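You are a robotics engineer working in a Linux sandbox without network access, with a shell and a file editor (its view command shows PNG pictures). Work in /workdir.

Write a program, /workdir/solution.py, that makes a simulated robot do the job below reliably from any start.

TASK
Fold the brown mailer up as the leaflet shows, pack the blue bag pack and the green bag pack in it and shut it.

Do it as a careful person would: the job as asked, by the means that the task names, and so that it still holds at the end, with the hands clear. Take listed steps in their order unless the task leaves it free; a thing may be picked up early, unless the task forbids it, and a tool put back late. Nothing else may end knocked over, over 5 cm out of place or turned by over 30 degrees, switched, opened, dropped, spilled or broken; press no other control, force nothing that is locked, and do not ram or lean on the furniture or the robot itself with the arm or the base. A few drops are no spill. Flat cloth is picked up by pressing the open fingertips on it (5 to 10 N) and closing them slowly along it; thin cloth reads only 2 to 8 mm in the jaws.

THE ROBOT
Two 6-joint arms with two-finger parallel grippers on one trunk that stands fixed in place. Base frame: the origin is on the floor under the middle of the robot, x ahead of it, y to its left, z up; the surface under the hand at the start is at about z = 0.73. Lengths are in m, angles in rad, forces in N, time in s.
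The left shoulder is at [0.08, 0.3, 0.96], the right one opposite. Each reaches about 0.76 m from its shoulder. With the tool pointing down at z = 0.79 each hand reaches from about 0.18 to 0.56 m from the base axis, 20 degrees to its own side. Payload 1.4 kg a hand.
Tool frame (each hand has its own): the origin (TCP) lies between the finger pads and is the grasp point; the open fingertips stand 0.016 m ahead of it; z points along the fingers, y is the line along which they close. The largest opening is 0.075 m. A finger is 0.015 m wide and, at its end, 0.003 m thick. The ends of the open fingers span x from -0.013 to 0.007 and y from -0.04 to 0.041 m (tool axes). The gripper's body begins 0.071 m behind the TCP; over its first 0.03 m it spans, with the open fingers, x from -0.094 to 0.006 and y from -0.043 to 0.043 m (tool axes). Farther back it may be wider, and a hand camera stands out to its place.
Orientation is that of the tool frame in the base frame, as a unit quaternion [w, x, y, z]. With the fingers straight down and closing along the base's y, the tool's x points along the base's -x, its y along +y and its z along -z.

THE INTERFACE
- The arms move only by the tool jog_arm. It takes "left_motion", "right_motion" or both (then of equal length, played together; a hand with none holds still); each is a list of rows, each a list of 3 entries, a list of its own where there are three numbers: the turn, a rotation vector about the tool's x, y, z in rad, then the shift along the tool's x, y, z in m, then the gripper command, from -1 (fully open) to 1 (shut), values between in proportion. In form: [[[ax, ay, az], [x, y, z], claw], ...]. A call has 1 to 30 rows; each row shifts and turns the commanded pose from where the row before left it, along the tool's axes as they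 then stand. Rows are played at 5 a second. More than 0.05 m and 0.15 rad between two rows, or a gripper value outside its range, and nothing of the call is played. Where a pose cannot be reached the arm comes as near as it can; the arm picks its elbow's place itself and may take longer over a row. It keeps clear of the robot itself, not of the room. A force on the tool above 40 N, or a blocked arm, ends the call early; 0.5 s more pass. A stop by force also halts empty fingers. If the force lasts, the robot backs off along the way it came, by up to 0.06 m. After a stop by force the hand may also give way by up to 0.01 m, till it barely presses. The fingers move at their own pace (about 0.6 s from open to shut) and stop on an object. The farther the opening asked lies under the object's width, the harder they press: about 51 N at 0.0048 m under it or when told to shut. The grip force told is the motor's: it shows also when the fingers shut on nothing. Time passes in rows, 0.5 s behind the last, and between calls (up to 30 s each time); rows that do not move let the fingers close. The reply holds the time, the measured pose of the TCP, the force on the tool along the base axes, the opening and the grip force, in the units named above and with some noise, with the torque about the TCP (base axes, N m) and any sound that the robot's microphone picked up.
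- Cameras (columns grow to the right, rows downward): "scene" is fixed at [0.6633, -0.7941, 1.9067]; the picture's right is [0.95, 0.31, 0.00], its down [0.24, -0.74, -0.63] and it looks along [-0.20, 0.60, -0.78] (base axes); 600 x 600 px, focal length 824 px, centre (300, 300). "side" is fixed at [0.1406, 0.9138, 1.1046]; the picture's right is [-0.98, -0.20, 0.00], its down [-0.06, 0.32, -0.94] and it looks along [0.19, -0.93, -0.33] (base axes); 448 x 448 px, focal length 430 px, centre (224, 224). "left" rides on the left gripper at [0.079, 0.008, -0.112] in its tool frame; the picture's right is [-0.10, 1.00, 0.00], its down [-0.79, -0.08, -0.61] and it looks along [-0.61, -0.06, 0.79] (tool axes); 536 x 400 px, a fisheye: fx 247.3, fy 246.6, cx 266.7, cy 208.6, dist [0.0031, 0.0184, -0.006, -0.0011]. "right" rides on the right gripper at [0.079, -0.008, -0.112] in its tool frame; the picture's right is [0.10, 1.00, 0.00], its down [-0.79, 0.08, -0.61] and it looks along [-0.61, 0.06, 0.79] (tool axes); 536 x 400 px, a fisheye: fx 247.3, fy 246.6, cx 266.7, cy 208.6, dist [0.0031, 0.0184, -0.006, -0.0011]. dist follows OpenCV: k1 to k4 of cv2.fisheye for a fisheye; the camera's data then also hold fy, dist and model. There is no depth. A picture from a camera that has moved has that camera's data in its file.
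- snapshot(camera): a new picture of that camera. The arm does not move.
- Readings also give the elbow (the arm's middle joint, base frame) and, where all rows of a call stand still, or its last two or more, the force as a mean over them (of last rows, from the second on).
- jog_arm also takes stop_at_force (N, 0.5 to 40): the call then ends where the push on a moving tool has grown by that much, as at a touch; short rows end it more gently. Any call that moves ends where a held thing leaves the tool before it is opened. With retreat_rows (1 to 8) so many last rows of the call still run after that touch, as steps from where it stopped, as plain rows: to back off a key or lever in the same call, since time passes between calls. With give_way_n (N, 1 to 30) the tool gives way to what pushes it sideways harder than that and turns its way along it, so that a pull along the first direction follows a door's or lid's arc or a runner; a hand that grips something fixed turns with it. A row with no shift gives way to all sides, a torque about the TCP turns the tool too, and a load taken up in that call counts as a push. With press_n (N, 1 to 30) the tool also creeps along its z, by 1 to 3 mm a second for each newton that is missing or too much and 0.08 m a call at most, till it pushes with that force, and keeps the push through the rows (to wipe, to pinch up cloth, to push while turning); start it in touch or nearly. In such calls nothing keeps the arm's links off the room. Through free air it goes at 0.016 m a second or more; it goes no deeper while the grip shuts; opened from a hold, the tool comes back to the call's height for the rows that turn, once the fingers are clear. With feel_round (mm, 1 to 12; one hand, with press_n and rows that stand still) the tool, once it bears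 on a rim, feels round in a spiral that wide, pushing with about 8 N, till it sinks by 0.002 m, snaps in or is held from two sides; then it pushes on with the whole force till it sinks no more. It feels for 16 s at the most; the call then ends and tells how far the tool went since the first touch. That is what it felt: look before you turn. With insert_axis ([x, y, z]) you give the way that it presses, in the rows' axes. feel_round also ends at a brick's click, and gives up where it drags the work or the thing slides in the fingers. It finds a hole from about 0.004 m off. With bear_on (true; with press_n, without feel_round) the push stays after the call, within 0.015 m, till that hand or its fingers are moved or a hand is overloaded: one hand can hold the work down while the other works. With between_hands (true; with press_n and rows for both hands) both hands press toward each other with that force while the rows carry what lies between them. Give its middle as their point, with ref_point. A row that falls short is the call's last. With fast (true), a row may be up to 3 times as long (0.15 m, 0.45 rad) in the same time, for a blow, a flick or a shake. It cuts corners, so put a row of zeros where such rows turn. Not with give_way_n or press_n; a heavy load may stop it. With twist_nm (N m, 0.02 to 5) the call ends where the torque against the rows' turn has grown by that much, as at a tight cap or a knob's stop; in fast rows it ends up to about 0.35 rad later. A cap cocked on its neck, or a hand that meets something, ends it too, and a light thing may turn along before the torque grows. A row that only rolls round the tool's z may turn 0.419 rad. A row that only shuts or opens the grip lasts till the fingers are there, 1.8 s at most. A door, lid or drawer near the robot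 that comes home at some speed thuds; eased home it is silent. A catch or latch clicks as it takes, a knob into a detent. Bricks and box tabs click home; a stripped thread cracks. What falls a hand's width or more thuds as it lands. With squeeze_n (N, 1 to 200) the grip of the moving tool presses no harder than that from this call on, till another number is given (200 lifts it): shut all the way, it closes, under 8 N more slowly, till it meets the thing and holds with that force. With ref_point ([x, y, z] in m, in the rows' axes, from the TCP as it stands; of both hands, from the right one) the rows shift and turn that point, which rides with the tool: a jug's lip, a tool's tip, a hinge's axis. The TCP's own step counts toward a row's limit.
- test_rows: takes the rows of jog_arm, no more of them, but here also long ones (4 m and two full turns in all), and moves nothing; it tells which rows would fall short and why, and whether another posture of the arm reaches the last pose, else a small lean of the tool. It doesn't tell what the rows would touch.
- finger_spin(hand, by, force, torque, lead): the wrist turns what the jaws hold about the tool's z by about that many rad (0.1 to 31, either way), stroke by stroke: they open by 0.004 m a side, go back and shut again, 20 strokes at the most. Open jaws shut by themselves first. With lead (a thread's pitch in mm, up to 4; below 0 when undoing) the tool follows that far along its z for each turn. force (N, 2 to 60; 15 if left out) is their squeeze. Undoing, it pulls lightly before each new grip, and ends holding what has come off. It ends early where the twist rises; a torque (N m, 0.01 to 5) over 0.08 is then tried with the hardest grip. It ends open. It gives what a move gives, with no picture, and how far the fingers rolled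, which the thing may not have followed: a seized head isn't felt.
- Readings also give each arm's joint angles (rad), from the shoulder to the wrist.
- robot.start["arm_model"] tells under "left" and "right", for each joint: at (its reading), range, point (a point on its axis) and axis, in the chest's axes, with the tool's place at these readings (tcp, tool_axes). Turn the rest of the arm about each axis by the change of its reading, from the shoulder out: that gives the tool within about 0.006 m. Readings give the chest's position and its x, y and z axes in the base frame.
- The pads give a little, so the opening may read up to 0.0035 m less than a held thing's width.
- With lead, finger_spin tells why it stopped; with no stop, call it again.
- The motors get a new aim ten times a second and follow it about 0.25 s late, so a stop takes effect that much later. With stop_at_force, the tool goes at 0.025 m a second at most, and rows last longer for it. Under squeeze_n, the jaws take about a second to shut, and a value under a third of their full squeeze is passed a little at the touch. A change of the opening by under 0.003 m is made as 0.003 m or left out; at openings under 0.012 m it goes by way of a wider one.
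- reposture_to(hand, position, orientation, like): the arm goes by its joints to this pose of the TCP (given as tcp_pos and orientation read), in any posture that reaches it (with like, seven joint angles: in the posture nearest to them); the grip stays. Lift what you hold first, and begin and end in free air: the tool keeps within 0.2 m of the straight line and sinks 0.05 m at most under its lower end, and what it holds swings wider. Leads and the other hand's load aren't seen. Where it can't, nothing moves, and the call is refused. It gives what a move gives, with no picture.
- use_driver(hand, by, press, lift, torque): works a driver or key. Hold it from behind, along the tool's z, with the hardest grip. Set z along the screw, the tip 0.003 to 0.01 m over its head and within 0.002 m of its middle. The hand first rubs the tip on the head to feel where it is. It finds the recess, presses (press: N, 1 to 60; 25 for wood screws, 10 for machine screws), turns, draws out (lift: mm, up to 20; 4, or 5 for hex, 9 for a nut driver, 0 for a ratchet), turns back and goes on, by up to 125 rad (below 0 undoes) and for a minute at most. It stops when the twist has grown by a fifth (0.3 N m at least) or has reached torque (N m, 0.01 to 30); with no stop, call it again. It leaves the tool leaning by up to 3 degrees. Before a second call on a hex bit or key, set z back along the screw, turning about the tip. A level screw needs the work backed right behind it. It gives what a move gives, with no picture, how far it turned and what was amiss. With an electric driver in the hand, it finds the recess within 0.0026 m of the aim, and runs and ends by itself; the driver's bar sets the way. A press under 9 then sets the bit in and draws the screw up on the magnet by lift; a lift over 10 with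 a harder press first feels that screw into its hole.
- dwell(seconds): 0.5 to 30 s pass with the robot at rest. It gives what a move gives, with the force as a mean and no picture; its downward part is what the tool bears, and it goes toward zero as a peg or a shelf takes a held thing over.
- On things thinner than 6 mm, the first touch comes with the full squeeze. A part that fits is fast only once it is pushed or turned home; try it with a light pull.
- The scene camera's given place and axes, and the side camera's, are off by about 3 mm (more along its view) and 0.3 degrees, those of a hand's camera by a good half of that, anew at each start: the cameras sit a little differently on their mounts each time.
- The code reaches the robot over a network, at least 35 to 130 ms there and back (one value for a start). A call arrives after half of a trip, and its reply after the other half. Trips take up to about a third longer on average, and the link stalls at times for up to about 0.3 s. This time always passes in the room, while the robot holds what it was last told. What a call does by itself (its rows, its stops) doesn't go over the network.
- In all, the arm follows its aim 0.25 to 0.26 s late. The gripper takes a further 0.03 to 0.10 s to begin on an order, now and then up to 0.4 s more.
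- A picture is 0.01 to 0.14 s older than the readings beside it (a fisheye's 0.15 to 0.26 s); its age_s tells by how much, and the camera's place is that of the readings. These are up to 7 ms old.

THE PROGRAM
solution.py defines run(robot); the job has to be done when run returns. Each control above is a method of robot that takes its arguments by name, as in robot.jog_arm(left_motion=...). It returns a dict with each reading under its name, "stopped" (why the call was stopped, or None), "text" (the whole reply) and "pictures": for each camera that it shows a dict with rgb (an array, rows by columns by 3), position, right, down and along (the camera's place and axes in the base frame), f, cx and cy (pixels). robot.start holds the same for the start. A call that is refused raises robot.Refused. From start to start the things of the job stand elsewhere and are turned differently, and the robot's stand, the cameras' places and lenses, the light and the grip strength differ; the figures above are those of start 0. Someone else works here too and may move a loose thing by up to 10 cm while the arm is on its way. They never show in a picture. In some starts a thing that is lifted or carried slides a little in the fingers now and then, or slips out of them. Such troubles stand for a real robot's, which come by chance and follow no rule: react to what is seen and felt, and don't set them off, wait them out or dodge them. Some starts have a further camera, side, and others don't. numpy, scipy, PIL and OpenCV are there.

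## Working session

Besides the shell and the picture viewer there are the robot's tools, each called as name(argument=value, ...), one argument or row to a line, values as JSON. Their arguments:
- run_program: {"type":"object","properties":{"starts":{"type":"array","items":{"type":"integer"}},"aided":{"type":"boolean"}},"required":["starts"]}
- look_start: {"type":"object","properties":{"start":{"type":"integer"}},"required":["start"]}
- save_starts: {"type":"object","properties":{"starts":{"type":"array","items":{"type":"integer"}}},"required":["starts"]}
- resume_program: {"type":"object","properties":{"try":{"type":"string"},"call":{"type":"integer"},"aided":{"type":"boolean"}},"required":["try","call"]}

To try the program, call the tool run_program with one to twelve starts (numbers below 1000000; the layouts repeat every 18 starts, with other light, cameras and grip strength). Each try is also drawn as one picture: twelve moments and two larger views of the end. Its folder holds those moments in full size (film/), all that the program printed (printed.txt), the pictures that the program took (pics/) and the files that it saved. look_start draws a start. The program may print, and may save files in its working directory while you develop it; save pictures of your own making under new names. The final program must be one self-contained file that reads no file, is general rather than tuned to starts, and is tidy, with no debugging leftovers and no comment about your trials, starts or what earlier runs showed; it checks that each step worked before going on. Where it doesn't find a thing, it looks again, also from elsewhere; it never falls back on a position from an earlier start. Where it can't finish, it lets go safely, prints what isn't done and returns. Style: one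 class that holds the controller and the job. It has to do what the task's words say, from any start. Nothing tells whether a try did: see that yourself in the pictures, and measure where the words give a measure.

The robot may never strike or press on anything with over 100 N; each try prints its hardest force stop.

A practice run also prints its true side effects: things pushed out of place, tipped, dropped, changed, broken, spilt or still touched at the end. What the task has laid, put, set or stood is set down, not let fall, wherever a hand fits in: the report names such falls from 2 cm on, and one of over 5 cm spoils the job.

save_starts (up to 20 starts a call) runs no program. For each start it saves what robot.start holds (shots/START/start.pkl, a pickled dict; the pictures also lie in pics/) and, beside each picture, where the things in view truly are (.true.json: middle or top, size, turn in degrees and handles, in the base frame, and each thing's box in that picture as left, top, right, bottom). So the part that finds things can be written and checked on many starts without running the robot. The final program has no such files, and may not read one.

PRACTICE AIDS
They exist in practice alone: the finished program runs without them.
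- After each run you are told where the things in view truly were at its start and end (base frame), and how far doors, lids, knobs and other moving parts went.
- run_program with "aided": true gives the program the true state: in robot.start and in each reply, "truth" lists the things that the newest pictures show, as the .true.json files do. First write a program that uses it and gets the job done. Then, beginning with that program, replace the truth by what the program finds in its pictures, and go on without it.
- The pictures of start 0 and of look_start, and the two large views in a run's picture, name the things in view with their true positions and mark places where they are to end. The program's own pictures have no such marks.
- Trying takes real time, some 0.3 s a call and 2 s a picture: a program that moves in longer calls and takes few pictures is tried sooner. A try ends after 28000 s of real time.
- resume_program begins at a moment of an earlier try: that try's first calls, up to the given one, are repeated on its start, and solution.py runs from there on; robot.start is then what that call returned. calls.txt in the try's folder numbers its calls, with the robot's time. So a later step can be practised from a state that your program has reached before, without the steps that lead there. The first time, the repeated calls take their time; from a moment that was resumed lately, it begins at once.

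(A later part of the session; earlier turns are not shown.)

run_program(
  starts=[52,53,54,55,56,57,58,59,60,61,62,63],
  aided=true,
)

```text
start 52: the program ran to its end; ended at 1178 s after 424 calls; force stops 0; side effects: none; picture: runs/085_start52/film.png
truly, at the start (base frame, m): brown mailer middle [0.508, -0.143, 0.731], turned 29.0 degrees; blue bag pack middle [0.609, 0.276, 0.738], turned 138.0 degrees; brown mailer inside top [0.506, -0.139, 0.733], turned 29.0 degrees; green bag pack middle [0.58, -0.358, 0.738], turned -87.0 degrees; brown mailer left inner wall middle [0.344, -0.235, 0.731], turned to -0.0 degrees (shut 90.0, open 0.0); brown mailer left front ear middle [0.449, -0.27, 0.731], turned to -0.0 degrees (shut 90.0, open 0.0); brown mailer left wall top middle [0.372, -0.219, 0.731], turned to -0.0 degrees (shut 90.0, open 0.0); brown mailer left outer wall middle [0.401, -0.203, 0.731], turned to -0.0 degrees (shut 90.0, open 0.0); brown mailer tuck flap middle [0.389, 0.07, 0.731], turned to -0.0 degrees (shut 90.0, open 0.0)
truly, at the end (base frame, m): brown mailer middle [0.445, -0.093, 0.731], turned 17.0 degrees; blue bag pack middle [0.443, -0.096, 0.741], turned -163.0 degrees; brown mailer inside top [0.443, -0.09, 0.733], turned 17.0 degrees; brown mailer left front ear middle [0.367, -0.149, 0.76], turned to 89.5 degrees (shut 90.0, open 0.0); brown mailer left wall top middle [0.358, -0.12, 0.791], turned to 80.6 degrees (shut 90.0, open 0.0); brown mailer left outer wall middle [0.355, -0.121, 0.761], turned to 89.6 degrees (shut 90.0, open 0.0); brown mailer left inner wall middle [0.362, -0.119, 0.763], turned to 98.6 degrees (shut 90.0, open 0.0); brown mailer left lid wing middle [0.371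, -0.115, 0.767], turned to 103.2 degrees (shut 90.0, open 0.0); brown mailer front wall middle [0.46, -0.145, 0.761], turned to 89.4 degrees (shut 90.0, open 0.0); brown mailer tuck flap middle [0.459, -0.143, 0.76], turned to 88.1 degrees (shut 90.0, open 0.0); brown mailer left back ear middle [0.35, -0.091, 0.759], turned to 89.5 degrees (shut 90.0, open 0.0); brown mailer lid middle [0.444, -0.093, 0.788], turned to 91.5 degrees (shut 90.0, open 0.0); brown mailer back wall middle [0.429, -0.042, 0.761], turned to 91.1 degrees (shut 90.0, open 0.0); brown mailer right front ear middle [0.54, -0.096, 0.76], turned to 89.5 degrees (shut 90.0, open 0.0); brown mailer right lid wing middle [0.518, -0.07, 0.767], turned to 103.2 degrees (shut 90.0, open 0.0); brown mailer right wall top middle [0.531, -0.067, 0.791], turned to 81.5 degrees (shut 90.0, open 0.0)
truly, parts that move: brown mailer left inner wall turns from 90 (shut) to 0 (open) degrees: -0 at the start, -0 to 106.8 on the way, 98.6 at the end; brown mailer left front ear turns from 90 (shut) to 0 (open) degrees: -0 at the start, -19.5 to 149.9 on the way, 89.5 at the end; brown mailer left wall top turns from 90 (shut) to 0 (open) degrees: -0 at the start, -0 to 95 on the way, 80.6 at the end; brown mailer left outer wall turns from 90 (shut) to 0 (open) degrees: -0 at the start, -1.7 to 90.4 on the way, 89.6 at the end; brown mailer tuck flap turns from 90 (shut) to 0 (open) degrees: -0 at the start, -1.4 to 115.7 on the way, 88.1 at the end; brown mailer left back ear turns from 90 (shut) to 0 (open) degrees: 0 at the start, -26.6 to 150.6 on the way, 89.5 at the end; brown mailer front wall turns from 90 (shut) to 0 (open) degrees: 0 at the start, 0 to 145 on the way, 89.4 at the end; brown mailer left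 lid wing turns from 90 (shut) to 0 (open) degrees: 0 at the start, -3.7 to 172 on the way, 103.2 at the end
The mailer is folded, packed and shut.

start 53: the program ran to its end; ended at 1175 s after 437 calls; force stops 1, the hardest at 40 N; side effects: none; picture: runs/085_start53/film.png
truly, at the start (base frame, m): brown mailer middle [0.479, 0.06, 0.731], turned -58.0 degrees; blue bag pack middle [0.535, 0.454, 0.738], turned -46.0 degrees; brown mailer inside top [0.483, 0.062, 0.733], turned -58.0 degrees; green bag pack middle [0.481, -0.231, 0.738], turned -61.0 degrees; brown mailer front wall middle [0.409, 0.016, 0.731], turned to 0.0 degrees (shut 90.0, open 0.0); brown mailer left front ear middle [0.35, 0.114, 0.731], turned to -0.0 degrees (shut 90.0, open 0.0); brown mailer right front ear middle [0.469, -0.08, 0.731], turned to -0.0 degrees (shut 90.0, open 0.0); brown mailer left outer wall middle [0.415, 0.165, 0.731], turned to -0.0 degrees (shut 90.0, open 0.0); brown mailer right outer wall middle [0.544, -0.044, 0.731], turned to -0.0 degrees (shut 90.0, open 0.0); brown mailer left wall top middle [0.397, 0.193, 0.731], turned to 0.0 degrees (shut 90.0, open 0.0); brown mailer left inner wall middle [0.38, 0.22, 0.731], turned to 0.0 degrees (shut 90.0, open 0.0); brown mailer right wall top middle [0.562, -0.072, 0.731], turned to 0.0 degrees (shut 90.0, open 0.0); brown mailer right inner wall middle [0.579, -0.1, 0.731], turned to 0.0 degrees (shut 90.0, open 0.0); brown mailer back wall middle [0.551, 0.104, 0.731], turned to -0.0 degrees (shut 90.0, open 0.0); brown mailer left back ear middle [0.489, 0.2, 0.731], turned to 0.0 degrees (shut 90.0, open 0.0); brown mailer right back ear middle [0.609, 0.007, 0.731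], turned to 0.0 degrees (shut 90.0, open 0.0)
truly, at the end (base frame, m): brown mailer middle [0.459, -0.08, 0.731], turned 15.0 degrees; blue bag pack middle [0.459, -0.083, 0.741], turned 14.0 degrees; brown mailer inside top [0.458, -0.076, 0.733], turned 15.0 degrees; green bag pack middle [0.466, -0.08, 0.758], turned -164.0 degrees; brown mailer left front ear middle [0.379, -0.132, 0.76], turned to 89.5 degrees (shut 90.0, open 0.0); brown mailer left wall top middle [0.371, -0.103, 0.791], turned to 80.6 degrees (shut 90.0, open 0.0); brown mailer left outer wall middle [0.368, -0.104, 0.761], turned to 89.6 degrees (shut 90.0, open 0.0); brown mailer left inner wall middle [0.375, -0.102, 0.763], turned to 98.6 degrees (shut 90.0, open 0.0); brown mailer left lid wing middle [0.384, -0.099, 0.767], turned to 103.2 degrees (shut 90.0, open 0.0); brown mailer front wall middle [0.472, -0.132, 0.761], turned to 89.3 degrees (shut 90.0, open 0.0); brown mailer tuck flap middle [0.472, -0.129, 0.76], turned to 88.2 degrees (shut 90.0, open 0.0); brown mailer left back ear middle [0.364, -0.074, 0.759], turned to 89.5 degrees (shut 90.0, open 0.0); brown mailer lid middle [0.458, -0.079, 0.788], turned to 91.4 degrees (shut 90.0, open 0.0); brown mailer back wall middle [0.445, -0.028, 0.761], turned to 91.2 degrees (shut 90.0, open 0.0); brown mailer right front ear middle [0.554, -0.087, 0.76], turned to 89.5 degrees (shut 90.0, open 0.0); brown mailer right lid wing middle [0.533, -0.059, 0.767], turned to 103.2 degrees (shut 90.0, open 0.0)
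truly, parts that move: brown mailer front wall turns from 90 (shut) to 0 (open) degrees: 0 at the start, 0 to 144.6 on the way, 89.3 at the end; brown mailer left front ear turns from 90 (shut) to 0 (open) degrees: -0 at the start, -18.6 to 145.1 on the way, 89.5 at the end; brown mailer right front ear turns from 90 (shut) to 0 (open) degrees: -0 at the start, -18.6 to 153 on the way, 89.5 at the end; brown mailer left outer wall turns from 90 (shut) to 0 (open) degrees: -0 at the start, -0 to 90.4 on the way, 89.6 at the end; brown mailer right outer wall turns from 90 (shut) to 0 (open) degrees: -0 at the start, -0 to 90.4 on the way, 89.6 at the end; brown mailer left wall top turns from 90 (shut) to 0 (open) degrees: 0 at the start, 0 to 98.3 on the way, 80.6 at the end; brown mailer left inner wall turns from 90 (shut) to 0 (open) degrees: 0 at the start, 0 to 107.8 on the way, 98.6 at the end; brown mailer right wall top turns from 90 (shut) to 0 (open) degrees: 0 at the start, -0.2 to 95.9 on the way, 81 at the end
Setback: stopped in row 2 (left hand): the force on the tool passed its limit at 40 N (the readings are from after the stop).
The mailer is folded, packed and shut.

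start 54: the program ran to its end; ended at 1172 s after 427 calls; force stops 0; side effects: none; picture: runs/085_start54/film.png
truly, at the start (base frame, m): brown mailer middle [0.349, 0.043, 0.731], turned 68.0 degrees; blue bag pack middle [0.283, 0.397, 0.738], turned 19.0 degrees; brown mailer inside top [0.345, 0.044, 0.733], turned 68.0 degrees; green bag pack middle [0.537, -0.073, 0.738], turned 99.0 degrees; brown mailer right back ear middle [0.314, 0.179, 0.731], turned to 0.0 degrees (shut 90.0, open 0.0); brown mailer right lid wing middle [0.233, 0.2, 0.731], turned to 0.0 degrees (shut 90.0, open 0.0); brown mailer right inner wall middle [0.418, 0.218, 0.731], turned to 0.0 degrees (shut 90.0, open 0.0); brown mailer right wall top middle [0.406, 0.188, 0.731], turned to 0.0 degrees (shut 90.0, open 0.0); brown mailer right outer wall middle [0.394, 0.157, 0.731], turned to -0.0 degrees (shut 90.0, open 0.0); brown mailer back wall middle [0.271, 0.074, 0.731], turned to -0.0 degrees (shut 90.0, open 0.0); brown mailer lid middle [0.195, 0.104, 0.731], turned to -0.0 degrees (shut 90.0, open 0.0); brown mailer right front ear middle [0.467, 0.119, 0.731], turned to -0.0 degrees (shut 90.0, open 0.0); brown mailer tuck flap middle [0.122, 0.132, 0.731], turned to -0.0 degrees (shut 90.0, open 0.0); brown mailer front wall middle [0.426, 0.012, 0.731], turned to 0.0 degrees (shut 90.0, open 0.0); brown mailer left lid wing middle [0.157, 0.008, 0.731], turned to 0.0 degrees (shut 90.0, open 0.0); brown mailer left back ear middle [0.231, -0.033, 0.731], turned to 0.0 degrees (shut 90.0, open 0.0)
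truly, at the end (base frame, m): brown mailer middle [0.45, -0.07, 0.731], turned 13.0 degrees; blue bag pack middle [0.452, -0.07, 0.741], turned 13.0 degrees; brown mailer inside top [0.449, -0.066, 0.733], turned 13.0 degrees; green bag pack middle [0.454, -0.072, 0.758], turned -166.0 degrees; brown mailer left front ear middle [0.369, -0.12, 0.76], turned to 89.5 degrees (shut 90.0, open 0.0); brown mailer left wall top middle [0.362, -0.09, 0.791], turned to 80.9 degrees (shut 90.0, open 0.0); brown mailer left outer wall middle [0.359, -0.091, 0.761], turned to 89.6 degrees (shut 90.0, open 0.0); brown mailer left inner wall middle [0.366, -0.089, 0.763], turned to 98.3 degrees (shut 90.0, open 0.0); brown mailer front wall middle [0.462, -0.123, 0.761], turned to 89.4 degrees (shut 90.0, open 0.0); brown mailer tuck flap middle [0.462, -0.12, 0.76], turned to 88.0 degrees (shut 90.0, open 0.0); brown mailer left back ear middle [0.356, -0.061, 0.759], turned to 89.5 degrees (shut 90.0, open 0.0); brown mailer lid middle [0.45, -0.07, 0.788], turned to 91.5 degrees (shut 90.0, open 0.0); brown mailer right front ear middle [0.545, -0.08, 0.76], turned to 89.5 degrees (shut 90.0, open 0.0); brown mailer back wall middle [0.438, -0.018, 0.761], turned to 91.0 degrees (shut 90.0, open 0.0); brown mailer right wall top middle [0.538, -0.05, 0.791], turned to 80.6 degrees (shut 90.0, open 0.0); brown mailer right lid wing middle [0.525, -0.052, 0.767], turned to 103.2 degrees (shut 90.0, open 0.0)
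truly, parts that move: brown mailer right back ear turns from 90 (shut) to 0 (open) degrees: 0 at the start, -15.5 to 150 on the way, 89.5 at the end; brown mailer right lid wing turns from 90 (shut) to 0 (open) degrees: 0 at the start, 0 to 172 on the way, 103.2 at the end; brown mailer right inner wall turns from 90 (shut) to 0 (open) degrees: 0 at the start, -0.1 to 110.6 on the way, 98.6 at the end; brown mailer right wall top turns from 90 (shut) to 0 (open) degrees: 0 at the start, 0 to 98.8 on the way, 80.6 at the end; brown mailer right outer wall turns from 90 (shut) to 0 (open) degrees: -0 at the start, -0 to 90.4 on the way, 89.6 at the end; brown mailer back wall turns from 90 (shut) to 0 (open) degrees: -0 at the start, -0 to 148.9 on the way, 91 at the end; brown mailer lid turns from 90 (shut) to 0 (open) degrees: -0 at the start, -3.9 to 91.5 on the way, 91.5 at the end; brown mailer right front ear turns from 90 (shut) to 0 (open) degrees: -0 at the start, -19 to 150.7 on the way, 89.5 at the end
The mailer is folded, packed and shut.

start 55: the program ran to its end; ended at 133 s after 117 calls; force stops 0; side effects: none; picture: runs/085_start55/film.png
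truly, at the start (base frame, m): brown mailer middle [0.295, -0.028, 0.731], turned -123.0 degrees; blue bag pack middle [0.411, 0.255, 0.738], turned 143.0 degrees; brown mailer inside top [0.299, -0.03, 0.733], turned -123.0 degrees; green bag pack middle [0.487, -0.384, 0.738], turned 65.0 degrees; brown mailer right lid wing middle [0.378, -0.205, 0.731], turned to 0.0 degrees (shut 90.0, open 0.0); brown mailer right back ear middle [0.302, -0.168, 0.731], turned to 0.0 degrees (shut 90.0, open 0.0); brown mailer left front ear middle [0.289, 0.112, 0.731], turned to -0.0 degrees (shut 90.0, open 0.0); brown mailer front wall middle [0.226, 0.018, 0.731], turned to 0.0 degrees (shut 90.0, open 0.0); brown mailer lid middle [0.434, -0.118, 0.731], turned to -0.0 degrees (shut 90.0, open 0.0); brown mailer back wall middle [0.365, -0.073, 0.731], turned to -0.0 degrees (shut 90.0, open 0.0); brown mailer left outer wall middle [0.363, 0.075, 0.731], turned to -0.0 degrees (shut 90.0, open 0.0); brown mailer right outer wall middle [0.228, -0.131, 0.731], turned to -0.0 degrees (shut 90.0, open 0.0); brown mailer left wall top middle [0.381, 0.103, 0.731], turned to 0.0 degrees (shut 90.0, open 0.0); brown mailer right wall top middle [0.21, -0.158, 0.731], turned to 0.0 degrees (shut 90.0, open 0.0); brown mailer right inner wall middle [0.192, -0.185, 0.731], turned to 0.0 degrees (shut 90.0, open 0.0); brown mailer tuck flap middle [0.499, -0.161, 0.731], turned to -0.0 degrees (shut 90.0, open 0.0)
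truly, at the end (base frame, m): brown mailer middle [0.295, -0.028, 0.731], turned -123.0 degrees; blue bag pack middle [0.411, 0.255, 0.738], turned 143.0 degrees; brown mailer inside top [0.299, -0.03, 0.733], turned -123.0 degrees; green bag pack middle [0.487, -0.384, 0.738], turned 65.0 degrees; brown mailer right lid wing middle [0.378, -0.205, 0.731], turned to 0.0 degrees (shut 90.0, open 0.0); brown mailer right back ear middle [0.302, -0.168, 0.731], turned to 0.0 degrees (shut 90.0, open 0.0); brown mailer right inner wall middle [0.192, -0.185, 0.731], turned to 0.0 degrees (shut 90.0, open 0.0); brown mailer right wall top middle [0.21, -0.158, 0.731], turned to 0.0 degrees (shut 90.0, open 0.0); brown mailer left inner wall middle [0.398, 0.13, 0.731], turned to 0.0 degrees (shut 90.0, open 0.0); brown mailer left front ear middle [0.289, 0.112, 0.731], turned to -0.0 degrees (shut 90.0, open 0.0); brown mailer right outer wall middle [0.228, -0.131, 0.731], turned to -0.0 degrees (shut 90.0, open 0.0); brown mailer left wall top middle [0.381, 0.103, 0.731], turned to 0.0 degrees (shut 90.0, open 0.0); brown mailer tuck flap middle [0.499, -0.161, 0.731], turned to -0.0 degrees (shut 90.0, open 0.0); brown mailer lid middle [0.434, -0.118, 0.731], turned to -0.0 degrees (shut 90.0, open 0.0); brown mailer left outer wall middle [0.363, 0.075, 0.731], turned to -0.0 degrees (shut 90.0, open 0.0); brown mailer back wall middle [0.365, -0.073, 0.731], turned to -0.0 degrees (shut 90.0, open 0.0)
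truly, parts that move: brown mailer right lid wing turns from 90 (shut) to 0 (open) degrees: 0 at the start, 0 to 0 on the way, 0 at the end; brown mailer right back ear turns from 90 (shut) to 0 (open) degrees: 0 at the start, 0 to 0 on the way, 0 at the end; brown mailer left front ear turns from 90 (shut) to 0 (open) degrees: -0 at the start, -0 to -0 on the way, -0 at the end; brown mailer front wall turns from 90 (shut) to 0 (open) degrees: 0 at the start, 0 to 0 on the way, 0 at the end; brown mailer lid turns from 90 (shut) to 0 (open) degrees: -0 at the start, -0 to -0 on the way, -0 at the end; brown mailer back wall turns from 90 (shut) to 0 (open) degrees: -0 at the start, -0 to -0 on the way, -0 at the end; brown mailer left outer wall turns from 90 (shut) to 0 (open) degrees: -0 at the start, -0 to -0 on the way, -0 at the end; brown mailer right outer wall turns from 90 (shut) to 0 (open) degrees: -0 at the start, -0 to -0 on the way, -0 at the end
Setback: the flat mailer is not found.
Setback: the flat mailer is not found.
Setback: the flat mailer is not found.
Setback: the flat mailer is not found.
Setback: the flat mailer is not found.
Stopped, because the flat mailer is not found. Not done: lay the work out; raise the front and back walls; fold the ears in; roll the side walls over; put the packs in; fold the wings and the tuck flap; shut the lid.

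start 56: the program ran to its end; ended at 1129 s after 413 calls; force stops 1, the hardest at 40 N; side effects: none; picture: runs/085_start56/film.png
truly, at the start (base frame, m): brown mailer middle [0.435, -0.049, 0.731], turned -158.0 degrees; blue bag pack middle [0.552, 0.258, 0.738], turned -71.0 degrees; brown mailer inside top [0.437, -0.052, 0.733], turned -158.0 degrees; green bag pack middle [0.317, -0.287, 0.738], turned -96.0 degrees; brown mailer right back ear middle [0.361, -0.167, 0.731], turned to 0.0 degrees (shut 90.0, open 0.0); brown mailer right lid wing middle [0.402, -0.241, 0.731], turned to 0.0 degrees (shut 90.0, open 0.0); brown mailer right wall top middle [0.291, -0.107, 0.731], turned to 0.0 degrees (shut 90.0, open 0.0); brown mailer right outer wall middle [0.321, -0.095, 0.731], turned to -0.0 degrees (shut 90.0, open 0.0); brown mailer right inner wall middle [0.261, -0.119, 0.731], turned to 0.0 degrees (shut 90.0, open 0.0); brown mailer back wall middle [0.467, -0.126, 0.731], turned to -0.0 degrees (shut 90.0, open 0.0); brown mailer lid middle [0.498, -0.202, 0.731], turned to -0.0 degrees (shut 90.0, open 0.0); brown mailer right front ear middle [0.299, -0.015, 0.731], turned to -0.0 degrees (shut 90.0, open 0.0); brown mailer tuck flap middle [0.527, -0.274, 0.731], turned to -0.0 degrees (shut 90.0, open 0.0); brown mailer front wall middle [0.404, 0.029, 0.731], turned to 0.0 degrees (shut 90.0, open 0.0); brown mailer left lid wing middle [0.594, -0.163, 0.731], turned to 0.0 degrees (shut 90.0, open 0.0); brown mailer left back ear middle [0.571, -0.082, 0.731], turned to 0.0 degrees (shut 90.0, open 0.0)
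truly, at the end (base frame, m): brown mailer middle [0.452, -0.084, 0.731], turned 13.0 degrees; blue bag pack middle [0.45, -0.084, 0.741], turned 12.0 degrees; brown mailer inside top [0.451, -0.081, 0.733], turned 13.0 degrees; green bag pack middle [0.452, -0.087, 0.758], turned 14.0 degrees; brown mailer left front ear middle [0.371, -0.134, 0.76], turned to 89.5 degrees (shut 90.0, open 0.0); brown mailer left wall top middle [0.364, -0.104, 0.791], turned to 81.2 degrees (shut 90.0, open 0.0); brown mailer left outer wall middle [0.361, -0.105, 0.761], turned to 89.6 degrees (shut 90.0, open 0.0); brown mailer left inner wall middle [0.368, -0.104, 0.763], turned to 98.0 degrees (shut 90.0, open 0.0); brown mailer left lid wing middle [0.377, -0.101, 0.767], turned to 103.2 degrees (shut 90.0, open 0.0); brown mailer front wall middle [0.464, -0.137, 0.761], turned to 89.4 degrees (shut 90.0, open 0.0); brown mailer tuck flap middle [0.464, -0.134, 0.76], turned to 88.1 degrees (shut 90.0, open 0.0); brown mailer left back ear middle [0.358, -0.075, 0.759], turned to 89.5 degrees (shut 90.0, open 0.0); brown mailer lid middle [0.452, -0.084, 0.788], turned to 91.5 degrees (shut 90.0, open 0.0); brown mailer right front ear middle [0.547, -0.094, 0.76], turned to 89.5 degrees (shut 90.0, open 0.0); brown mailer back wall middle [0.44, -0.032, 0.761], turned to 91.0 degrees (shut 90.0, open 0.0); brown mailer right wall top middle [0.54, -0.064, 0.791], turned to 81.1 degrees (shut 90.0, open 0.0)
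truly, parts that move: brown mailer right back ear turns from 90 (shut) to 0 (open) degrees: 0 at the start, -26.5 to 149.5 on the way, 89.5 at the end; brown mailer right lid wing turns from 90 (shut) to 0 (open) degrees: 0 at the start, -3.8 to 172 on the way, 103.2 at the end; brown mailer right wall top turns from 90 (shut) to 0 (open) degrees: 0 at the start, 0 to 95.8 on the way, 81.1 at the end; brown mailer right outer wall turns from 90 (shut) to 0 (open) degrees: -0 at the start, -0 to 90.4 on the way, 89.6 at the end; brown mailer right inner wall turns from 90 (shut) to 0 (open) degrees: 0 at the start, 0 to 110 on the way, 98.2 at the end; brown mailer back wall turns from 90 (shut) to 0 (open) degrees: -0 at the start, -0 to 148.7 on the way, 91 at the end; brown mailer lid turns from 90 (shut) to 0 (open) degrees: -0 at the start, -6.1 to 91.5 on the way, 91.5 at the end; brown mailer right front ear turns from 90 (shut) to 0 (open) degrees: -0 at the start, -20.1 to 143.4 on the way, 89.5 at the end
The mailer is folded, packed and shut.

start 57: the program ran to its end; ended at 1134 s after 413 calls; force stops 0; side effects: none; picture: runs/085_start57/film.png
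truly, at the start (base frame, m): brown mailer middle [0.485, -0.023, 0.731], turned -90.0 degrees; blue bag pack middle [0.484, 0.349, 0.738], turned 135.0 degrees; brown mailer inside top [0.489, -0.023, 0.733], turned -90.0 degrees; green bag pack middle [0.613, -0.371, 0.738], turned -159.0 degrees; brown mailer left front ear middle [0.404, 0.091, 0.731], turned to -0.0 degrees (shut 90.0, open 0.0); brown mailer front wall middle [0.402, -0.023, 0.731], turned to 0.0 degrees (shut 90.0, open 0.0); brown mailer left outer wall middle [0.486, 0.1, 0.731], turned to -0.0 degrees (shut 90.0, open 0.0); brown mailer left wall top middle [0.486, 0.133, 0.731], turned to 0.0 degrees (shut 90.0, open 0.0); brown mailer left inner wall middle [0.486, 0.165, 0.731], turned to 0.0 degrees (shut 90.0, open 0.0); brown mailer left back ear middle [0.568, 0.09, 0.731], turned to 0.0 degrees (shut 90.0, open 0.0); brown mailer right front ear middle [0.403, -0.137, 0.731], turned to -0.0 degrees (shut 90.0, open 0.0); brown mailer back wall middle [0.569, -0.023, 0.731], turned to -0.0 degrees (shut 90.0, open 0.0); brown mailer right outer wall middle [0.485, -0.146, 0.731], turned to -0.0 degrees (shut 90.0, open 0.0); brown mailer left lid wing middle [0.652, 0.08, 0.731], turned to 0.0 degrees (shut 90.0, open 0.0); brown mailer right wall top middle [0.485, -0.179, 0.731], turned to 0.0 degrees (shut 90.0, open 0.0); brown mailer right inner wall middle [0.485, -0.211, 0.731], turned to 0.0 degrees (shut 90.0, open 0.0)
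truly, at the end (base frame, m): brown mailer middle [0.454, -0.072, 0.731], turned 11.0 degrees; blue bag pack middle [0.451, -0.078, 0.741], turned -170.0 degrees; brown mailer inside top [0.454, -0.068, 0.733], turned 11.0 degrees; green bag pack middle [0.458, -0.072, 0.758], turned 11.0 degrees; brown mailer left front ear middle [0.372, -0.119, 0.76], turned to 89.5 degrees (shut 90.0, open 0.0); brown mailer left wall top middle [0.366, -0.089, 0.791], turned to 81.3 degrees (shut 90.0, open 0.0); brown mailer left outer wall middle [0.362, -0.09, 0.761], turned to 89.6 degrees (shut 90.0, open 0.0); brown mailer left inner wall middle [0.369, -0.088, 0.763], turned to 97.9 degrees (shut 90.0, open 0.0); brown mailer front wall middle [0.465, -0.126, 0.761], turned to 89.4 degrees (shut 90.0, open 0.0); brown mailer left lid wing middle [0.378, -0.086, 0.767], turned to 103.2 degrees (shut 90.0, open 0.0); brown mailer tuck flap middle [0.464, -0.123, 0.76], turned to 88.1 degrees (shut 90.0, open 0.0); brown mailer left back ear middle [0.36, -0.06, 0.759], turned to 89.5 degrees (shut 90.0, open 0.0); brown mailer lid middle [0.454, -0.072, 0.788], turned to 91.5 degrees (shut 90.0, open 0.0); brown mailer right front ear middle [0.549, -0.085, 0.76], turned to 89.5 degrees (shut 90.0, open 0.0); brown mailer back wall middle [0.444, -0.02, 0.761], turned to 91.0 degrees (shut 90.0, open 0.0); brown mailer right lid wing middle [0.53, -0.057, 0.767], turned to 103.3 degrees (shut 90.0, open 0.0)
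truly, parts that move: brown mailer left front ear turns from 90 (shut) to 0 (open) degrees: -0 at the start, -20.2 to 146 on the way, 89.5 at the end; brown mailer front wall turns from 90 (shut) to 0 (open) degrees: 0 at the start, 0 to 145.3 on the way, 89.4 at the end; brown mailer left outer wall turns from 90 (shut) to 0 (open) degrees: -0 at the start, -0 to 90.5 on the way, 89.6 at the end; brown mailer left wall top turns from 90 (shut) to 0 (open) degrees: 0 at the start, 0 to 95.1 on the way, 81.3 at the end; brown mailer left inner wall turns from 90 (shut) to 0 (open) degrees: 0 at the start, 0 to 107.5 on the way, 97.9 at the end; brown mailer left back ear turns from 90 (shut) to 0 (open) degrees: 0 at the start, -25.7 to 154 on the way, 89.5 at the end; brown mailer right front ear turns from 90 (shut) to 0 (open) degrees: -0 at the start, -20.2 to 152.8 on the way, 89.5 at the end; brown mailer back wall turns from 90 (shut) to 0 (open) degrees: -0 at the start, -0.4 to 148.5 on the way, 91 at the end
The mailer is folded, packed and shut.

start 58: the program ran to its end; ended at 1149 s after 429 calls; force stops 0; side effects: none; picture: runs/085_start58/film.png
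truly, at the start (base frame, m): brown mailer middle [0.333, -0.014, 0.731], turned -70.0 degrees; blue bag pack middle [0.328, 0.343, 0.738], turned 163.0 degrees; brown mailer inside top [0.337, -0.013, 0.733], turned -70.0 degrees; green bag pack middle [0.518, -0.204, 0.738], turned 70.0 degrees; brown mailer left wall top middle [0.279, 0.132, 0.731], turned to 0.0 degrees (shut 90.0, open 0.0); brown mailer left outer wall middle [0.29, 0.101, 0.731], turned to -0.0 degrees (shut 90.0, open 0.0); brown mailer left inner wall middle [0.268, 0.162, 0.731], turned to 0.0 degrees (shut 90.0, open 0.0); brown mailer left back ear middle [0.37, 0.121, 0.731], turned to 0.0 degrees (shut 90.0, open 0.0); brown mailer left front ear middle [0.216, 0.064, 0.731], turned to -0.0 degrees (shut 90.0, open 0.0); brown mailer left lid wing middle [0.453, 0.141, 0.731], turned to 0.0 degrees (shut 90.0, open 0.0); brown mailer back wall middle [0.411, 0.015, 0.731], turned to -0.0 degrees (shut 90.0, open 0.0); brown mailer front wall middle [0.255, -0.043, 0.731], turned to 0.0 degrees (shut 90.0, open 0.0); brown mailer lid middle [0.488, 0.044, 0.731], turned to -0.0 degrees (shut 90.0, open 0.0); brown mailer tuck flap middle [0.561, 0.071, 0.731], turned to -0.0 degrees (shut 90.0, open 0.0); brown mailer right back ear middle [0.449, -0.092, 0.731], turned to 0.0 degrees (shut 90.0, open 0.0); brown mailer right outer wall middle [0.376, -0.129, 0.731], turned to -0.0 degrees (shut 90.0, open 0.0)
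truly, at the end (base frame, m): brown mailer middle [0.435, -0.089, 0.731], turned 12.0 degrees; blue bag pack middle [0.433, -0.088, 0.741], turned -169.0 degrees; brown mailer inside top [0.434, -0.085, 0.733], turned 12.0 degrees; green bag pack middle [0.44, -0.085, 0.758], turned -168.0 degrees; brown mailer left front ear middle [0.354, -0.138, 0.76], turned to 89.5 degrees (shut 90.0, open 0.0); brown mailer left wall top middle [0.347, -0.108, 0.791], turned to 80.8 degrees (shut 90.0, open 0.0); brown mailer left outer wall middle [0.344, -0.109, 0.761], turned to 89.6 degrees (shut 90.0, open 0.0); brown mailer left inner wall middle [0.351, -0.107, 0.763], turned to 98.4 degrees (shut 90.0, open 0.0); brown mailer front wall middle [0.447, -0.142, 0.761], turned to 89.4 degrees (shut 90.0, open 0.0); brown mailer left lid wing middle [0.36, -0.105, 0.767], turned to 103.2 degrees (shut 90.0, open 0.0); brown mailer tuck flap middle [0.446, -0.139, 0.76], turned to 88.1 degrees (shut 90.0, open 0.0); brown mailer left back ear middle [0.341, -0.079, 0.759], turned to 89.5 degrees (shut 90.0, open 0.0); brown mailer lid middle [0.435, -0.088, 0.788], turned to 91.5 degrees (shut 90.0, open 0.0); brown mailer right front ear middle [0.53, -0.099, 0.76], turned to 89.5 degrees (shut 90.0, open 0.0); brown mailer back wall middle [0.424, -0.037, 0.761], turned to 91.1 degrees (shut 90.0, open 0.0); brown mailer right wall top middle [0.523, -0.069, 0.791], turned to 81.5 degrees (shut 90.0, open 0.0)
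truly, parts that move: brown mailer left wall top turns from 90 (shut) to 0 (open) degrees: 0 at the start, 0 to 98.1 on the way, 80.8 at the end; brown mailer left outer wall turns from 90 (shut) to 0 (open) degrees: -0 at the start, -0 to 90.4 on the way, 89.6 at the end; brown mailer left inner wall turns from 90 (shut) to 0 (open) degrees: 0 at the start, 0 to 110.1 on the way, 98.4 at the end; brown mailer left back ear turns from 90 (shut) to 0 (open) degrees: 0 at the start, -26.1 to 150.5 on the way, 89.5 at the end; brown mailer left front ear turns from 90 (shut) to 0 (open) degrees: -0 at the start, -19.1 to 147.8 on the way, 89.5 at the end; brown mailer left lid wing turns from 90 (shut) to 0 (open) degrees: 0 at the start, -10.9 to 172 on the way, 103.2 at the end; brown mailer back wall turns from 90 (shut) to 0 (open) degrees: -0 at the start, -0 to 148.6 on the way, 91.1 at the end; brown mailer front wall turns from 90 (shut) to 0 (open) degrees: 0 at the start, 0 to 144.8 on the way, 89.4 at the end
The mailer is folded, packed and shut.

start 59: the program ran to its end; ended at 1199 s after 455 calls; force stops 0; side effects: none; picture: runs/085_start59/film.png
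truly, at the start (base frame, m): brown mailer middle [0.353, 0.128, 0.731], turned 142.0 degrees; blue bag pack middle [0.431, 0.421, 0.738], turned 2.0 degrees; brown mailer inside top [0.35, 0.125, 0.733], turned 142.0 degrees; green bag pack middle [0.402, -0.294, 0.738], turned 122.0 degrees; brown mailer lid middle [0.25, -0.002, 0.731], turned to -0.0 degrees (shut 90.0, open 0.0); brown mailer tuck flap middle [0.202, -0.063, 0.731], turned to -0.0 degrees (shut 90.0, open 0.0); brown mailer left lid wing middle [0.331, -0.066, 0.731], turned to 0.0 degrees (shut 90.0, open 0.0); brown mailer back wall middle [0.301, 0.063, 0.731], turned to -0.0 degrees (shut 90.0, open 0.0); brown mailer left back ear middle [0.391, -0.007, 0.731], turned to 0.0 degrees (shut 90.0, open 0.0); brown mailer right front ear middle [0.315, 0.263, 0.731], turned to -0.0 degrees (shut 90.0, open 0.0); brown mailer right outer wall middle [0.256, 0.204, 0.731], turned to -0.0 degrees (shut 90.0, open 0.0); brown mailer right lid wing middle [0.169, 0.062, 0.731], turned to -0.0 degrees (shut 90.0, open 0.0); brown mailer right wall top middle [0.231, 0.225, 0.731], turned to -0.0 degrees (shut 90.0, open 0.0); brown mailer front wall middle [0.404, 0.193, 0.731], turned to 0.0 degrees (shut 90.0, open 0.0); brown mailer right inner wall middle [0.205, 0.245, 0.731], turned to -0.0 degrees (shut 90.0, open 0.0); brown mailer right back ear middle [0.213, 0.134, 0.731], turned to 0.0 degrees (shut 90.0, open 0.0)
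truly, at the end (base frame, m): brown mailer middle [0.455, -0.082, 0.731], turned 16.0 degrees; blue bag pack middle [0.451, -0.082, 0.741], turned 15.0 degrees; brown mailer inside top [0.454, -0.078, 0.733], turned 16.0 degrees; green bag pack middle [0.453, -0.084, 0.758], turned 18.0 degrees; brown mailer left front ear middle [0.376, -0.136, 0.76], turned to 89.5 degrees (shut 90.0, open 0.0); brown mailer left wall top middle [0.368, -0.106, 0.791], turned to 80.9 degrees (shut 90.0, open 0.0); brown mailer left outer wall middle [0.365, -0.107, 0.761], turned to 89.6 degrees (shut 90.0, open 0.0); brown mailer left inner wall middle [0.371, -0.105, 0.763], turned to 98.3 degrees (shut 90.0, open 0.0); brown mailer left lid wing middle [0.38, -0.102, 0.767], turned to 103.2 degrees (shut 90.0, open 0.0); brown mailer front wall middle [0.469, -0.134, 0.761], turned to 89.4 degrees (shut 90.0, open 0.0); brown mailer tuck flap middle [0.468, -0.132, 0.76], turned to 88.1 degrees (shut 90.0, open 0.0); brown mailer left back ear middle [0.36, -0.078, 0.759], turned to 89.5 degrees (shut 90.0, open 0.0); brown mailer lid middle [0.455, -0.082, 0.788], turned to 91.5 degrees (shut 90.0, open 0.0); brown mailer back wall middle [0.44, -0.031, 0.761], turned to 91.0 degrees (shut 90.0, open 0.0); brown mailer right front ear middle [0.55, -0.087, 0.76], turned to 89.5 degrees (shut 90.0, open 0.0); brown mailer right wall top middle [0.542, -0.058, 0.791], turned to 81.1 degrees (shut 90.0, open 0.0)
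truly, parts that move: brown mailer lid turns from 90 (shut) to 0 (open) degrees: -0 at the start, -5.3 to 91.5 on the way, 91.5 at the end; brown mailer tuck flap turns from 90 (shut) to 0 (open) degrees: -0 at the start, -0.6 to 115.7 on the way, 88.1 at the end; brown mailer left lid wing turns from 90 (shut) to 0 (open) degrees: 0 at the start, 0 to 172 on the way, 103.2 at the end; brown mailer back wall turns from 90 (shut) to 0 (open) degrees: -0 at the start, -0 to 148.7 on the way, 91 at the end; brown mailer left back ear turns from 90 (shut) to 0 (open) degrees: 0 at the start, -14.9 to 148 on the way, 89.5 at the end; brown mailer right front ear turns from 90 (shut) to 0 (open) degrees: -0 at the start, -20.2 to 147.4 on the way, 89.5 at the end; brown mailer right outer wall turns from 90 (shut) to 0 (open) degrees: -0 at the start, -0 to 90.4 on the way, 89.6 at the end; brown mailer right lid wing turns from 90 (shut) to 0 (open) degrees: -0 at the start, -9.1 to 172 on the way, 103.3 at the end
Setback: stopped in row 7 (right hand): the held thing left the tool.
The mailer is folded, packed and shut.

start 60: the program ran to its end; ended at 1223 s after 444 calls; force stops 0; side effects: none; picture: runs/085_start60/film.png
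truly, at the start (base frame, m): brown mailer middle [0.421, -0.064, 0.731], turned -150.0 degrees; blue bag pack middle [0.547, 0.271, 0.738], turned -121.0 degrees; brown mailer inside top [0.423, -0.068, 0.733], turned -150.0 degrees; green bag pack middle [0.423, -0.384, 0.738], turned -179.0 degrees; brown mailer front wall middle [0.379, 0.008, 0.731], turned to 0.0 degrees (shut 90.0, open 0.0); brown mailer right front ear middle [0.282, -0.05, 0.731], turned to -0.0 degrees (shut 90.0, open 0.0); brown mailer left front ear middle [0.478, 0.064, 0.731], turned to -0.0 degrees (shut 90.0, open 0.0); brown mailer right back ear middle [0.364, -0.192, 0.731], turned to 0.0 degrees (shut 90.0, open 0.0); brown mailer right wall top middle [0.286, -0.142, 0.731], turned to 0.0 degrees (shut 90.0, open 0.0); brown mailer right inner wall middle [0.258, -0.159, 0.731], turned to 0.0 degrees (shut 90.0, open 0.0); brown mailer right lid wing middle [0.415, -0.26, 0.731], turned to 0.0 degrees (shut 90.0, open 0.0); brown mailer right outer wall middle [0.315, -0.126, 0.731], turned to -0.0 degrees (shut 90.0, open 0.0); brown mailer left outer wall middle [0.528, -0.002, 0.731], turned to -0.0 degrees (shut 90.0, open 0.0); brown mailer back wall middle [0.463, -0.137, 0.731], turned to -0.0 degrees (shut 90.0, open 0.0); brown mailer lid middle [0.504, -0.207, 0.731], turned to -0.0 degrees (shut 90.0, open 0.0); brown mailer left wall top middle [0.556, 0.014, 0.731], turned to 0.0 degrees (shut 90.0, open 0.0)
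truly, at the end (base frame, m): brown mailer middle [0.45, -0.07, 0.731], turned 14.0 degrees; blue bag pack middle [0.443, -0.071, 0.741], turned -166.0 degrees; brown mailer inside top [0.449, -0.066, 0.733], turned 14.0 degrees; green bag pack middle [0.45, -0.069, 0.758], turned 15.0 degrees; brown mailer left front ear middle [0.37, -0.121, 0.76], turned to 89.5 degrees (shut 90.0, open 0.0); brown mailer left wall top middle [0.362, -0.092, 0.791], turned to 80.3 degrees (shut 90.0, open 0.0); brown mailer left outer wall middle [0.359, -0.092, 0.761], turned to 89.6 degrees (shut 90.0, open 0.0); brown mailer left inner wall middle [0.366, -0.091, 0.763], turned to 98.9 degrees (shut 90.0, open 0.0); brown mailer left lid wing middle [0.375, -0.087, 0.767], turned to 103.2 degrees (shut 90.0, open 0.0); brown mailer front wall middle [0.463, -0.122, 0.761], turned to 89.4 degrees (shut 90.0, open 0.0); brown mailer tuck flap middle [0.462, -0.119, 0.76], turned to 88.1 degrees (shut 90.0, open 0.0); brown mailer left back ear middle [0.355, -0.063, 0.759], turned to 89.5 degrees (shut 90.0, open 0.0); brown mailer lid middle [0.45, -0.069, 0.788], turned to 91.5 degrees (shut 90.0, open 0.0); brown mailer right front ear middle [0.545, -0.077, 0.76], turned to 89.5 degrees (shut 90.0, open 0.0); brown mailer back wall middle [0.437, -0.018, 0.761], turned to 91.1 degrees (shut 90.0, open 0.0); brown mailer right lid wing middle [0.524, -0.05, 0.767], turned to 103.2 degrees (shut 90.0, open 0.0)
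truly, parts that move: brown mailer front wall turns from 90 (shut) to 0 (open) degrees: 0 at the start, 0 to 145.1 on the way, 89.4 at the end; brown mailer right front ear turns from 90 (shut) to 0 (open) degrees: -0 at the start, -19.9 to 145.9 on the way, 89.5 at the end; brown mailer left front ear turns from 90 (shut) to 0 (open) degrees: -0 at the start, -19.9 to 143.5 on the way, 89.5 at the end; brown mailer right back ear turns from 90 (shut) to 0 (open) degrees: 0 at the start, -27.5 to 151.4 on the way, 89.5 at the end; brown mailer right wall top turns from 90 (shut) to 0 (open) degrees: 0 at the start, 0 to 98.2 on the way, 81.5 at the end; brown mailer right inner wall turns from 90 (shut) to 0 (open) degrees: 0 at the start, 0 to 107.3 on the way, 97.8 at the end; brown mailer right lid wing turns from 90 (shut) to 0 (open) degrees: 0 at the start, -7.9 to 172 on the way, 103.2 at the end; brown mailer right outer wall turns from 90 (shut) to 0 (open) degrees: -0 at the start, -0 to 90.4 on the way, 89.6 at the end
Setback: the rolled side is not in the jaws.
The mailer is folded, packed and shut.

start 61: the program ran to its end; ended at 1232 s after 443 calls; force stops 1, the hardest at 40 N; side effects: none; picture: runs/085_start61/film.png
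truly, at the start (base frame, m): brown mailer middle [0.428, -0.045, 0.731], turned -76.0 degrees; blue bag pack middle [0.487, 0.255, 0.738], turned 167.0 degrees; brown mailer inside top [0.431, -0.044, 0.733], turned -76.0 degrees; green bag pack middle [0.616, -0.266, 0.738], turned 96.0 degrees; brown mailer left inner wall middle [0.383, 0.138, 0.731], turned to 0.0 degrees (shut 90.0, open 0.0); brown mailer left wall top middle [0.39, 0.107, 0.731], turned to 0.0 degrees (shut 90.0, open 0.0); brown mailer left outer wall middle [0.398, 0.075, 0.731], turned to -0.0 degrees (shut 90.0, open 0.0); brown mailer left front ear middle [0.321, 0.046, 0.731], turned to -0.0 degrees (shut 90.0, open 0.0); brown mailer left back ear middle [0.48, 0.085, 0.731], turned to 0.0 degrees (shut 90.0, open 0.0); brown mailer left lid wing middle [0.564, 0.095, 0.731], turned to 0.0 degrees (shut 90.0, open 0.0); brown mailer front wall middle [0.347, -0.065, 0.731], turned to 0.0 degrees (shut 90.0, open 0.0); brown mailer back wall middle [0.509, -0.025, 0.731], turned to -0.0 degrees (shut 90.0, open 0.0); brown mailer lid middle [0.588, -0.005, 0.731], turned to -0.0 degrees (shut 90.0, open 0.0); brown mailer tuck flap middle [0.664, 0.013, 0.731], turned to -0.0 degrees (shut 90.0, open 0.0); brown mailer right front ear middle [0.375, -0.175, 0.731], turned to -0.0 degrees (shut 90.0, open 0.0); brown mailer right outer wall middle [0.457, -0.164, 0.731], turned to -0.0 degrees (shut 90.0, open 0.0)
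truly, at the end (base frame, m): brown mailer middle [0.445, -0.081, 0.731], turned 13.0 degrees; blue bag pack middle [0.444, -0.084, 0.741], turned -168.0 degrees; brown mailer inside top [0.444, -0.077, 0.733], turned 13.0 degrees; green bag pack middle [0.448, -0.079, 0.758], turned -166.0 degrees; brown mailer left front ear middle [0.364, -0.131, 0.76], turned to 89.5 degrees (shut 90.0, open 0.0); brown mailer left wall top middle [0.357, -0.101, 0.791], turned to 81.1 degrees (shut 90.0, open 0.0); brown mailer left outer wall middle [0.354, -0.102, 0.761], turned to 89.6 degrees (shut 90.0, open 0.0); brown mailer left inner wall middle [0.361, -0.1, 0.763], turned to 98.1 degrees (shut 90.0, open 0.0); brown mailer left lid wing middle [0.369, -0.097, 0.767], turned to 103.2 degrees (shut 90.0, open 0.0); brown mailer front wall middle [0.457, -0.134, 0.761], turned to 89.4 degrees (shut 90.0, open 0.0); brown mailer tuck flap middle [0.456, -0.131, 0.76], turned to 88.1 degrees (shut 90.0, open 0.0); brown mailer left back ear middle [0.35, -0.072, 0.759], turned to 89.5 degrees (shut 90.0, open 0.0); brown mailer lid middle [0.445, -0.08, 0.788], turned to 91.5 degrees (shut 90.0, open 0.0); brown mailer back wall middle [0.433, -0.029, 0.761], turned to 91.1 degrees (shut 90.0, open 0.0); brown mailer right front ear middle [0.539, -0.09, 0.76], turned to 89.5 degrees (shut 90.0, open 0.0); brown mailer right lid wing middle [0.52, -0.063, 0.767], turned to 103.3 degrees (shut 90.0, open 0.0)
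truly, parts that move: brown mailer left inner wall turns from 90 (shut) to 0 (open) degrees: 0 at the start, 0 to 108.4 on the way, 98.1 at the end; brown mailer left wall top turns from 90 (shut) to 0 (open) degrees: 0 at the start, 0 to 95.4 on the way, 81.1 at the end; brown mailer left outer wall turns from 90 (shut) to 0 (open) degrees: -0 at the start, -0 to 90.4 on the way, 89.6 at the end; brown mailer left front ear turns from 90 (shut) to 0 (open) degrees: -0 at the start, -19.9 to 147.2 on the way, 89.5 at the end; brown mailer left back ear turns from 90 (shut) to 0 (open) degrees: 0 at the start, -27 to 149.8 on the way, 89.5 at the end; brown mailer left lid wing turns from 90 (shut) to 0 (open) degrees: 0 at the start, -9.5 to 172 on the way, 103.2 at the end; brown mailer front wall turns from 90 (shut) to 0 (open) degrees: 0 at the start, 0 to 145.1 on the way, 89.4 at the end; brown mailer back wall turns from 90 (shut) to 0 (open) degrees: -0 at the start, -0 to 148.8 on the way, 91.1 at the end
Setback: stopped in row 2 (left hand): the force on the tool passed its limit at 40 N (the readings are from after the stop).
The mailer is folded, packed and shut.

start 62: the program ran to its end; ended at 1133 s after 403 calls; force stops 0; side effects: none; picture: runs/085_start62/film.png
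truly, at the start (base frame, m): brown mailer middle [0.447, 0.058, 0.731], turned -141.0 degrees; blue bag pack middle [0.526, 0.361, 0.738], turned -81.0 degrees; brown mailer inside top [0.45, 0.055, 0.733], turned -141.0 degrees; green bag pack middle [0.437, -0.307, 0.738], turned 57.0 degrees; brown mailer right inner wall middle [0.3, -0.06, 0.731], turned to 0.0 degrees (shut 90.0, open 0.0); brown mailer right wall top middle [0.325, -0.039, 0.731], turned to 0.0 degrees (shut 90.0, open 0.0); brown mailer right outer wall middle [0.351, -0.019, 0.731], turned to -0.0 degrees (shut 90.0, open 0.0); brown mailer right front ear middle [0.307, 0.051, 0.731], turned to -0.0 degrees (shut 90.0, open 0.0); brown mailer right back ear middle [0.41, -0.077, 0.731], turned to 0.0 degrees (shut 90.0, open 0.0); brown mailer right lid wing middle [0.47, -0.136, 0.731], turned to 0.0 degrees (shut 90.0, open 0.0); brown mailer front wall middle [0.395, 0.123, 0.731], turned to 0.0 degrees (shut 90.0, open 0.0); brown mailer back wall middle [0.499, -0.007, 0.731], turned to -0.0 degrees (shut 90.0, open 0.0); brown mailer lid middle [0.55, -0.071, 0.731], turned to -0.0 degrees (shut 90.0, open 0.0); brown mailer tuck flap middle [0.599, -0.132, 0.731], turned to -0.0 degrees (shut 90.0, open 0.0); brown mailer left front ear middle [0.485, 0.193, 0.731], turned to -0.0 degrees (shut 90.0, open 0.0)
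truly, at the end (base frame, m): brown mailer middle [0.45, -0.086, 0.731], turned 13.0 degrees; blue bag pack middle [0.448, -0.087, 0.741], turned -167.0 degrees; brown mailer inside top [0.449, -0.082, 0.733], turned 13.0 degrees; green bag pack middle [0.455, -0.085, 0.758], turned -167.0 degrees; brown mailer left front ear middle [0.369, -0.136, 0.76], turned to 89.5 degrees (shut 90.0, open 0.0); brown mailer left wall top middle [0.362, -0.106, 0.791], turned to 81.1 degrees (shut 90.0, open 0.0); brown mailer left outer wall middle [0.359, -0.107, 0.761], turned to 89.6 degrees (shut 90.0, open 0.0); brown mailer left inner wall middle [0.366, -0.105, 0.763], turned to 98.1 degrees (shut 90.0, open 0.0); brown mailer front wall middle [0.462, -0.139, 0.761], turned to 89.4 degrees (shut 90.0, open 0.0); brown mailer left lid wing middle [0.375, -0.102, 0.767], turned to 103.2 degrees (shut 90.0, open 0.0); brown mailer tuck flap middle [0.461, -0.136, 0.76], turned to 88.1 degrees (shut 90.0, open 0.0); brown mailer left back ear middle [0.356, -0.077, 0.759], turned to 89.5 degrees (shut 90.0, open 0.0); brown mailer lid middle [0.45, -0.085, 0.788], turned to 91.5 degrees (shut 90.0, open 0.0); brown mailer right front ear middle [0.545, -0.096, 0.76], turned to 89.5 degrees (shut 90.0, open 0.0); brown mailer back wall middle [0.438, -0.034, 0.761], turned to 91.0 degrees (shut 90.0, open 0.0); brown mailer right wall top middle [0.538, -0.066, 0.791], turned to 81.6 degrees (shut 90.0, open 0.0)
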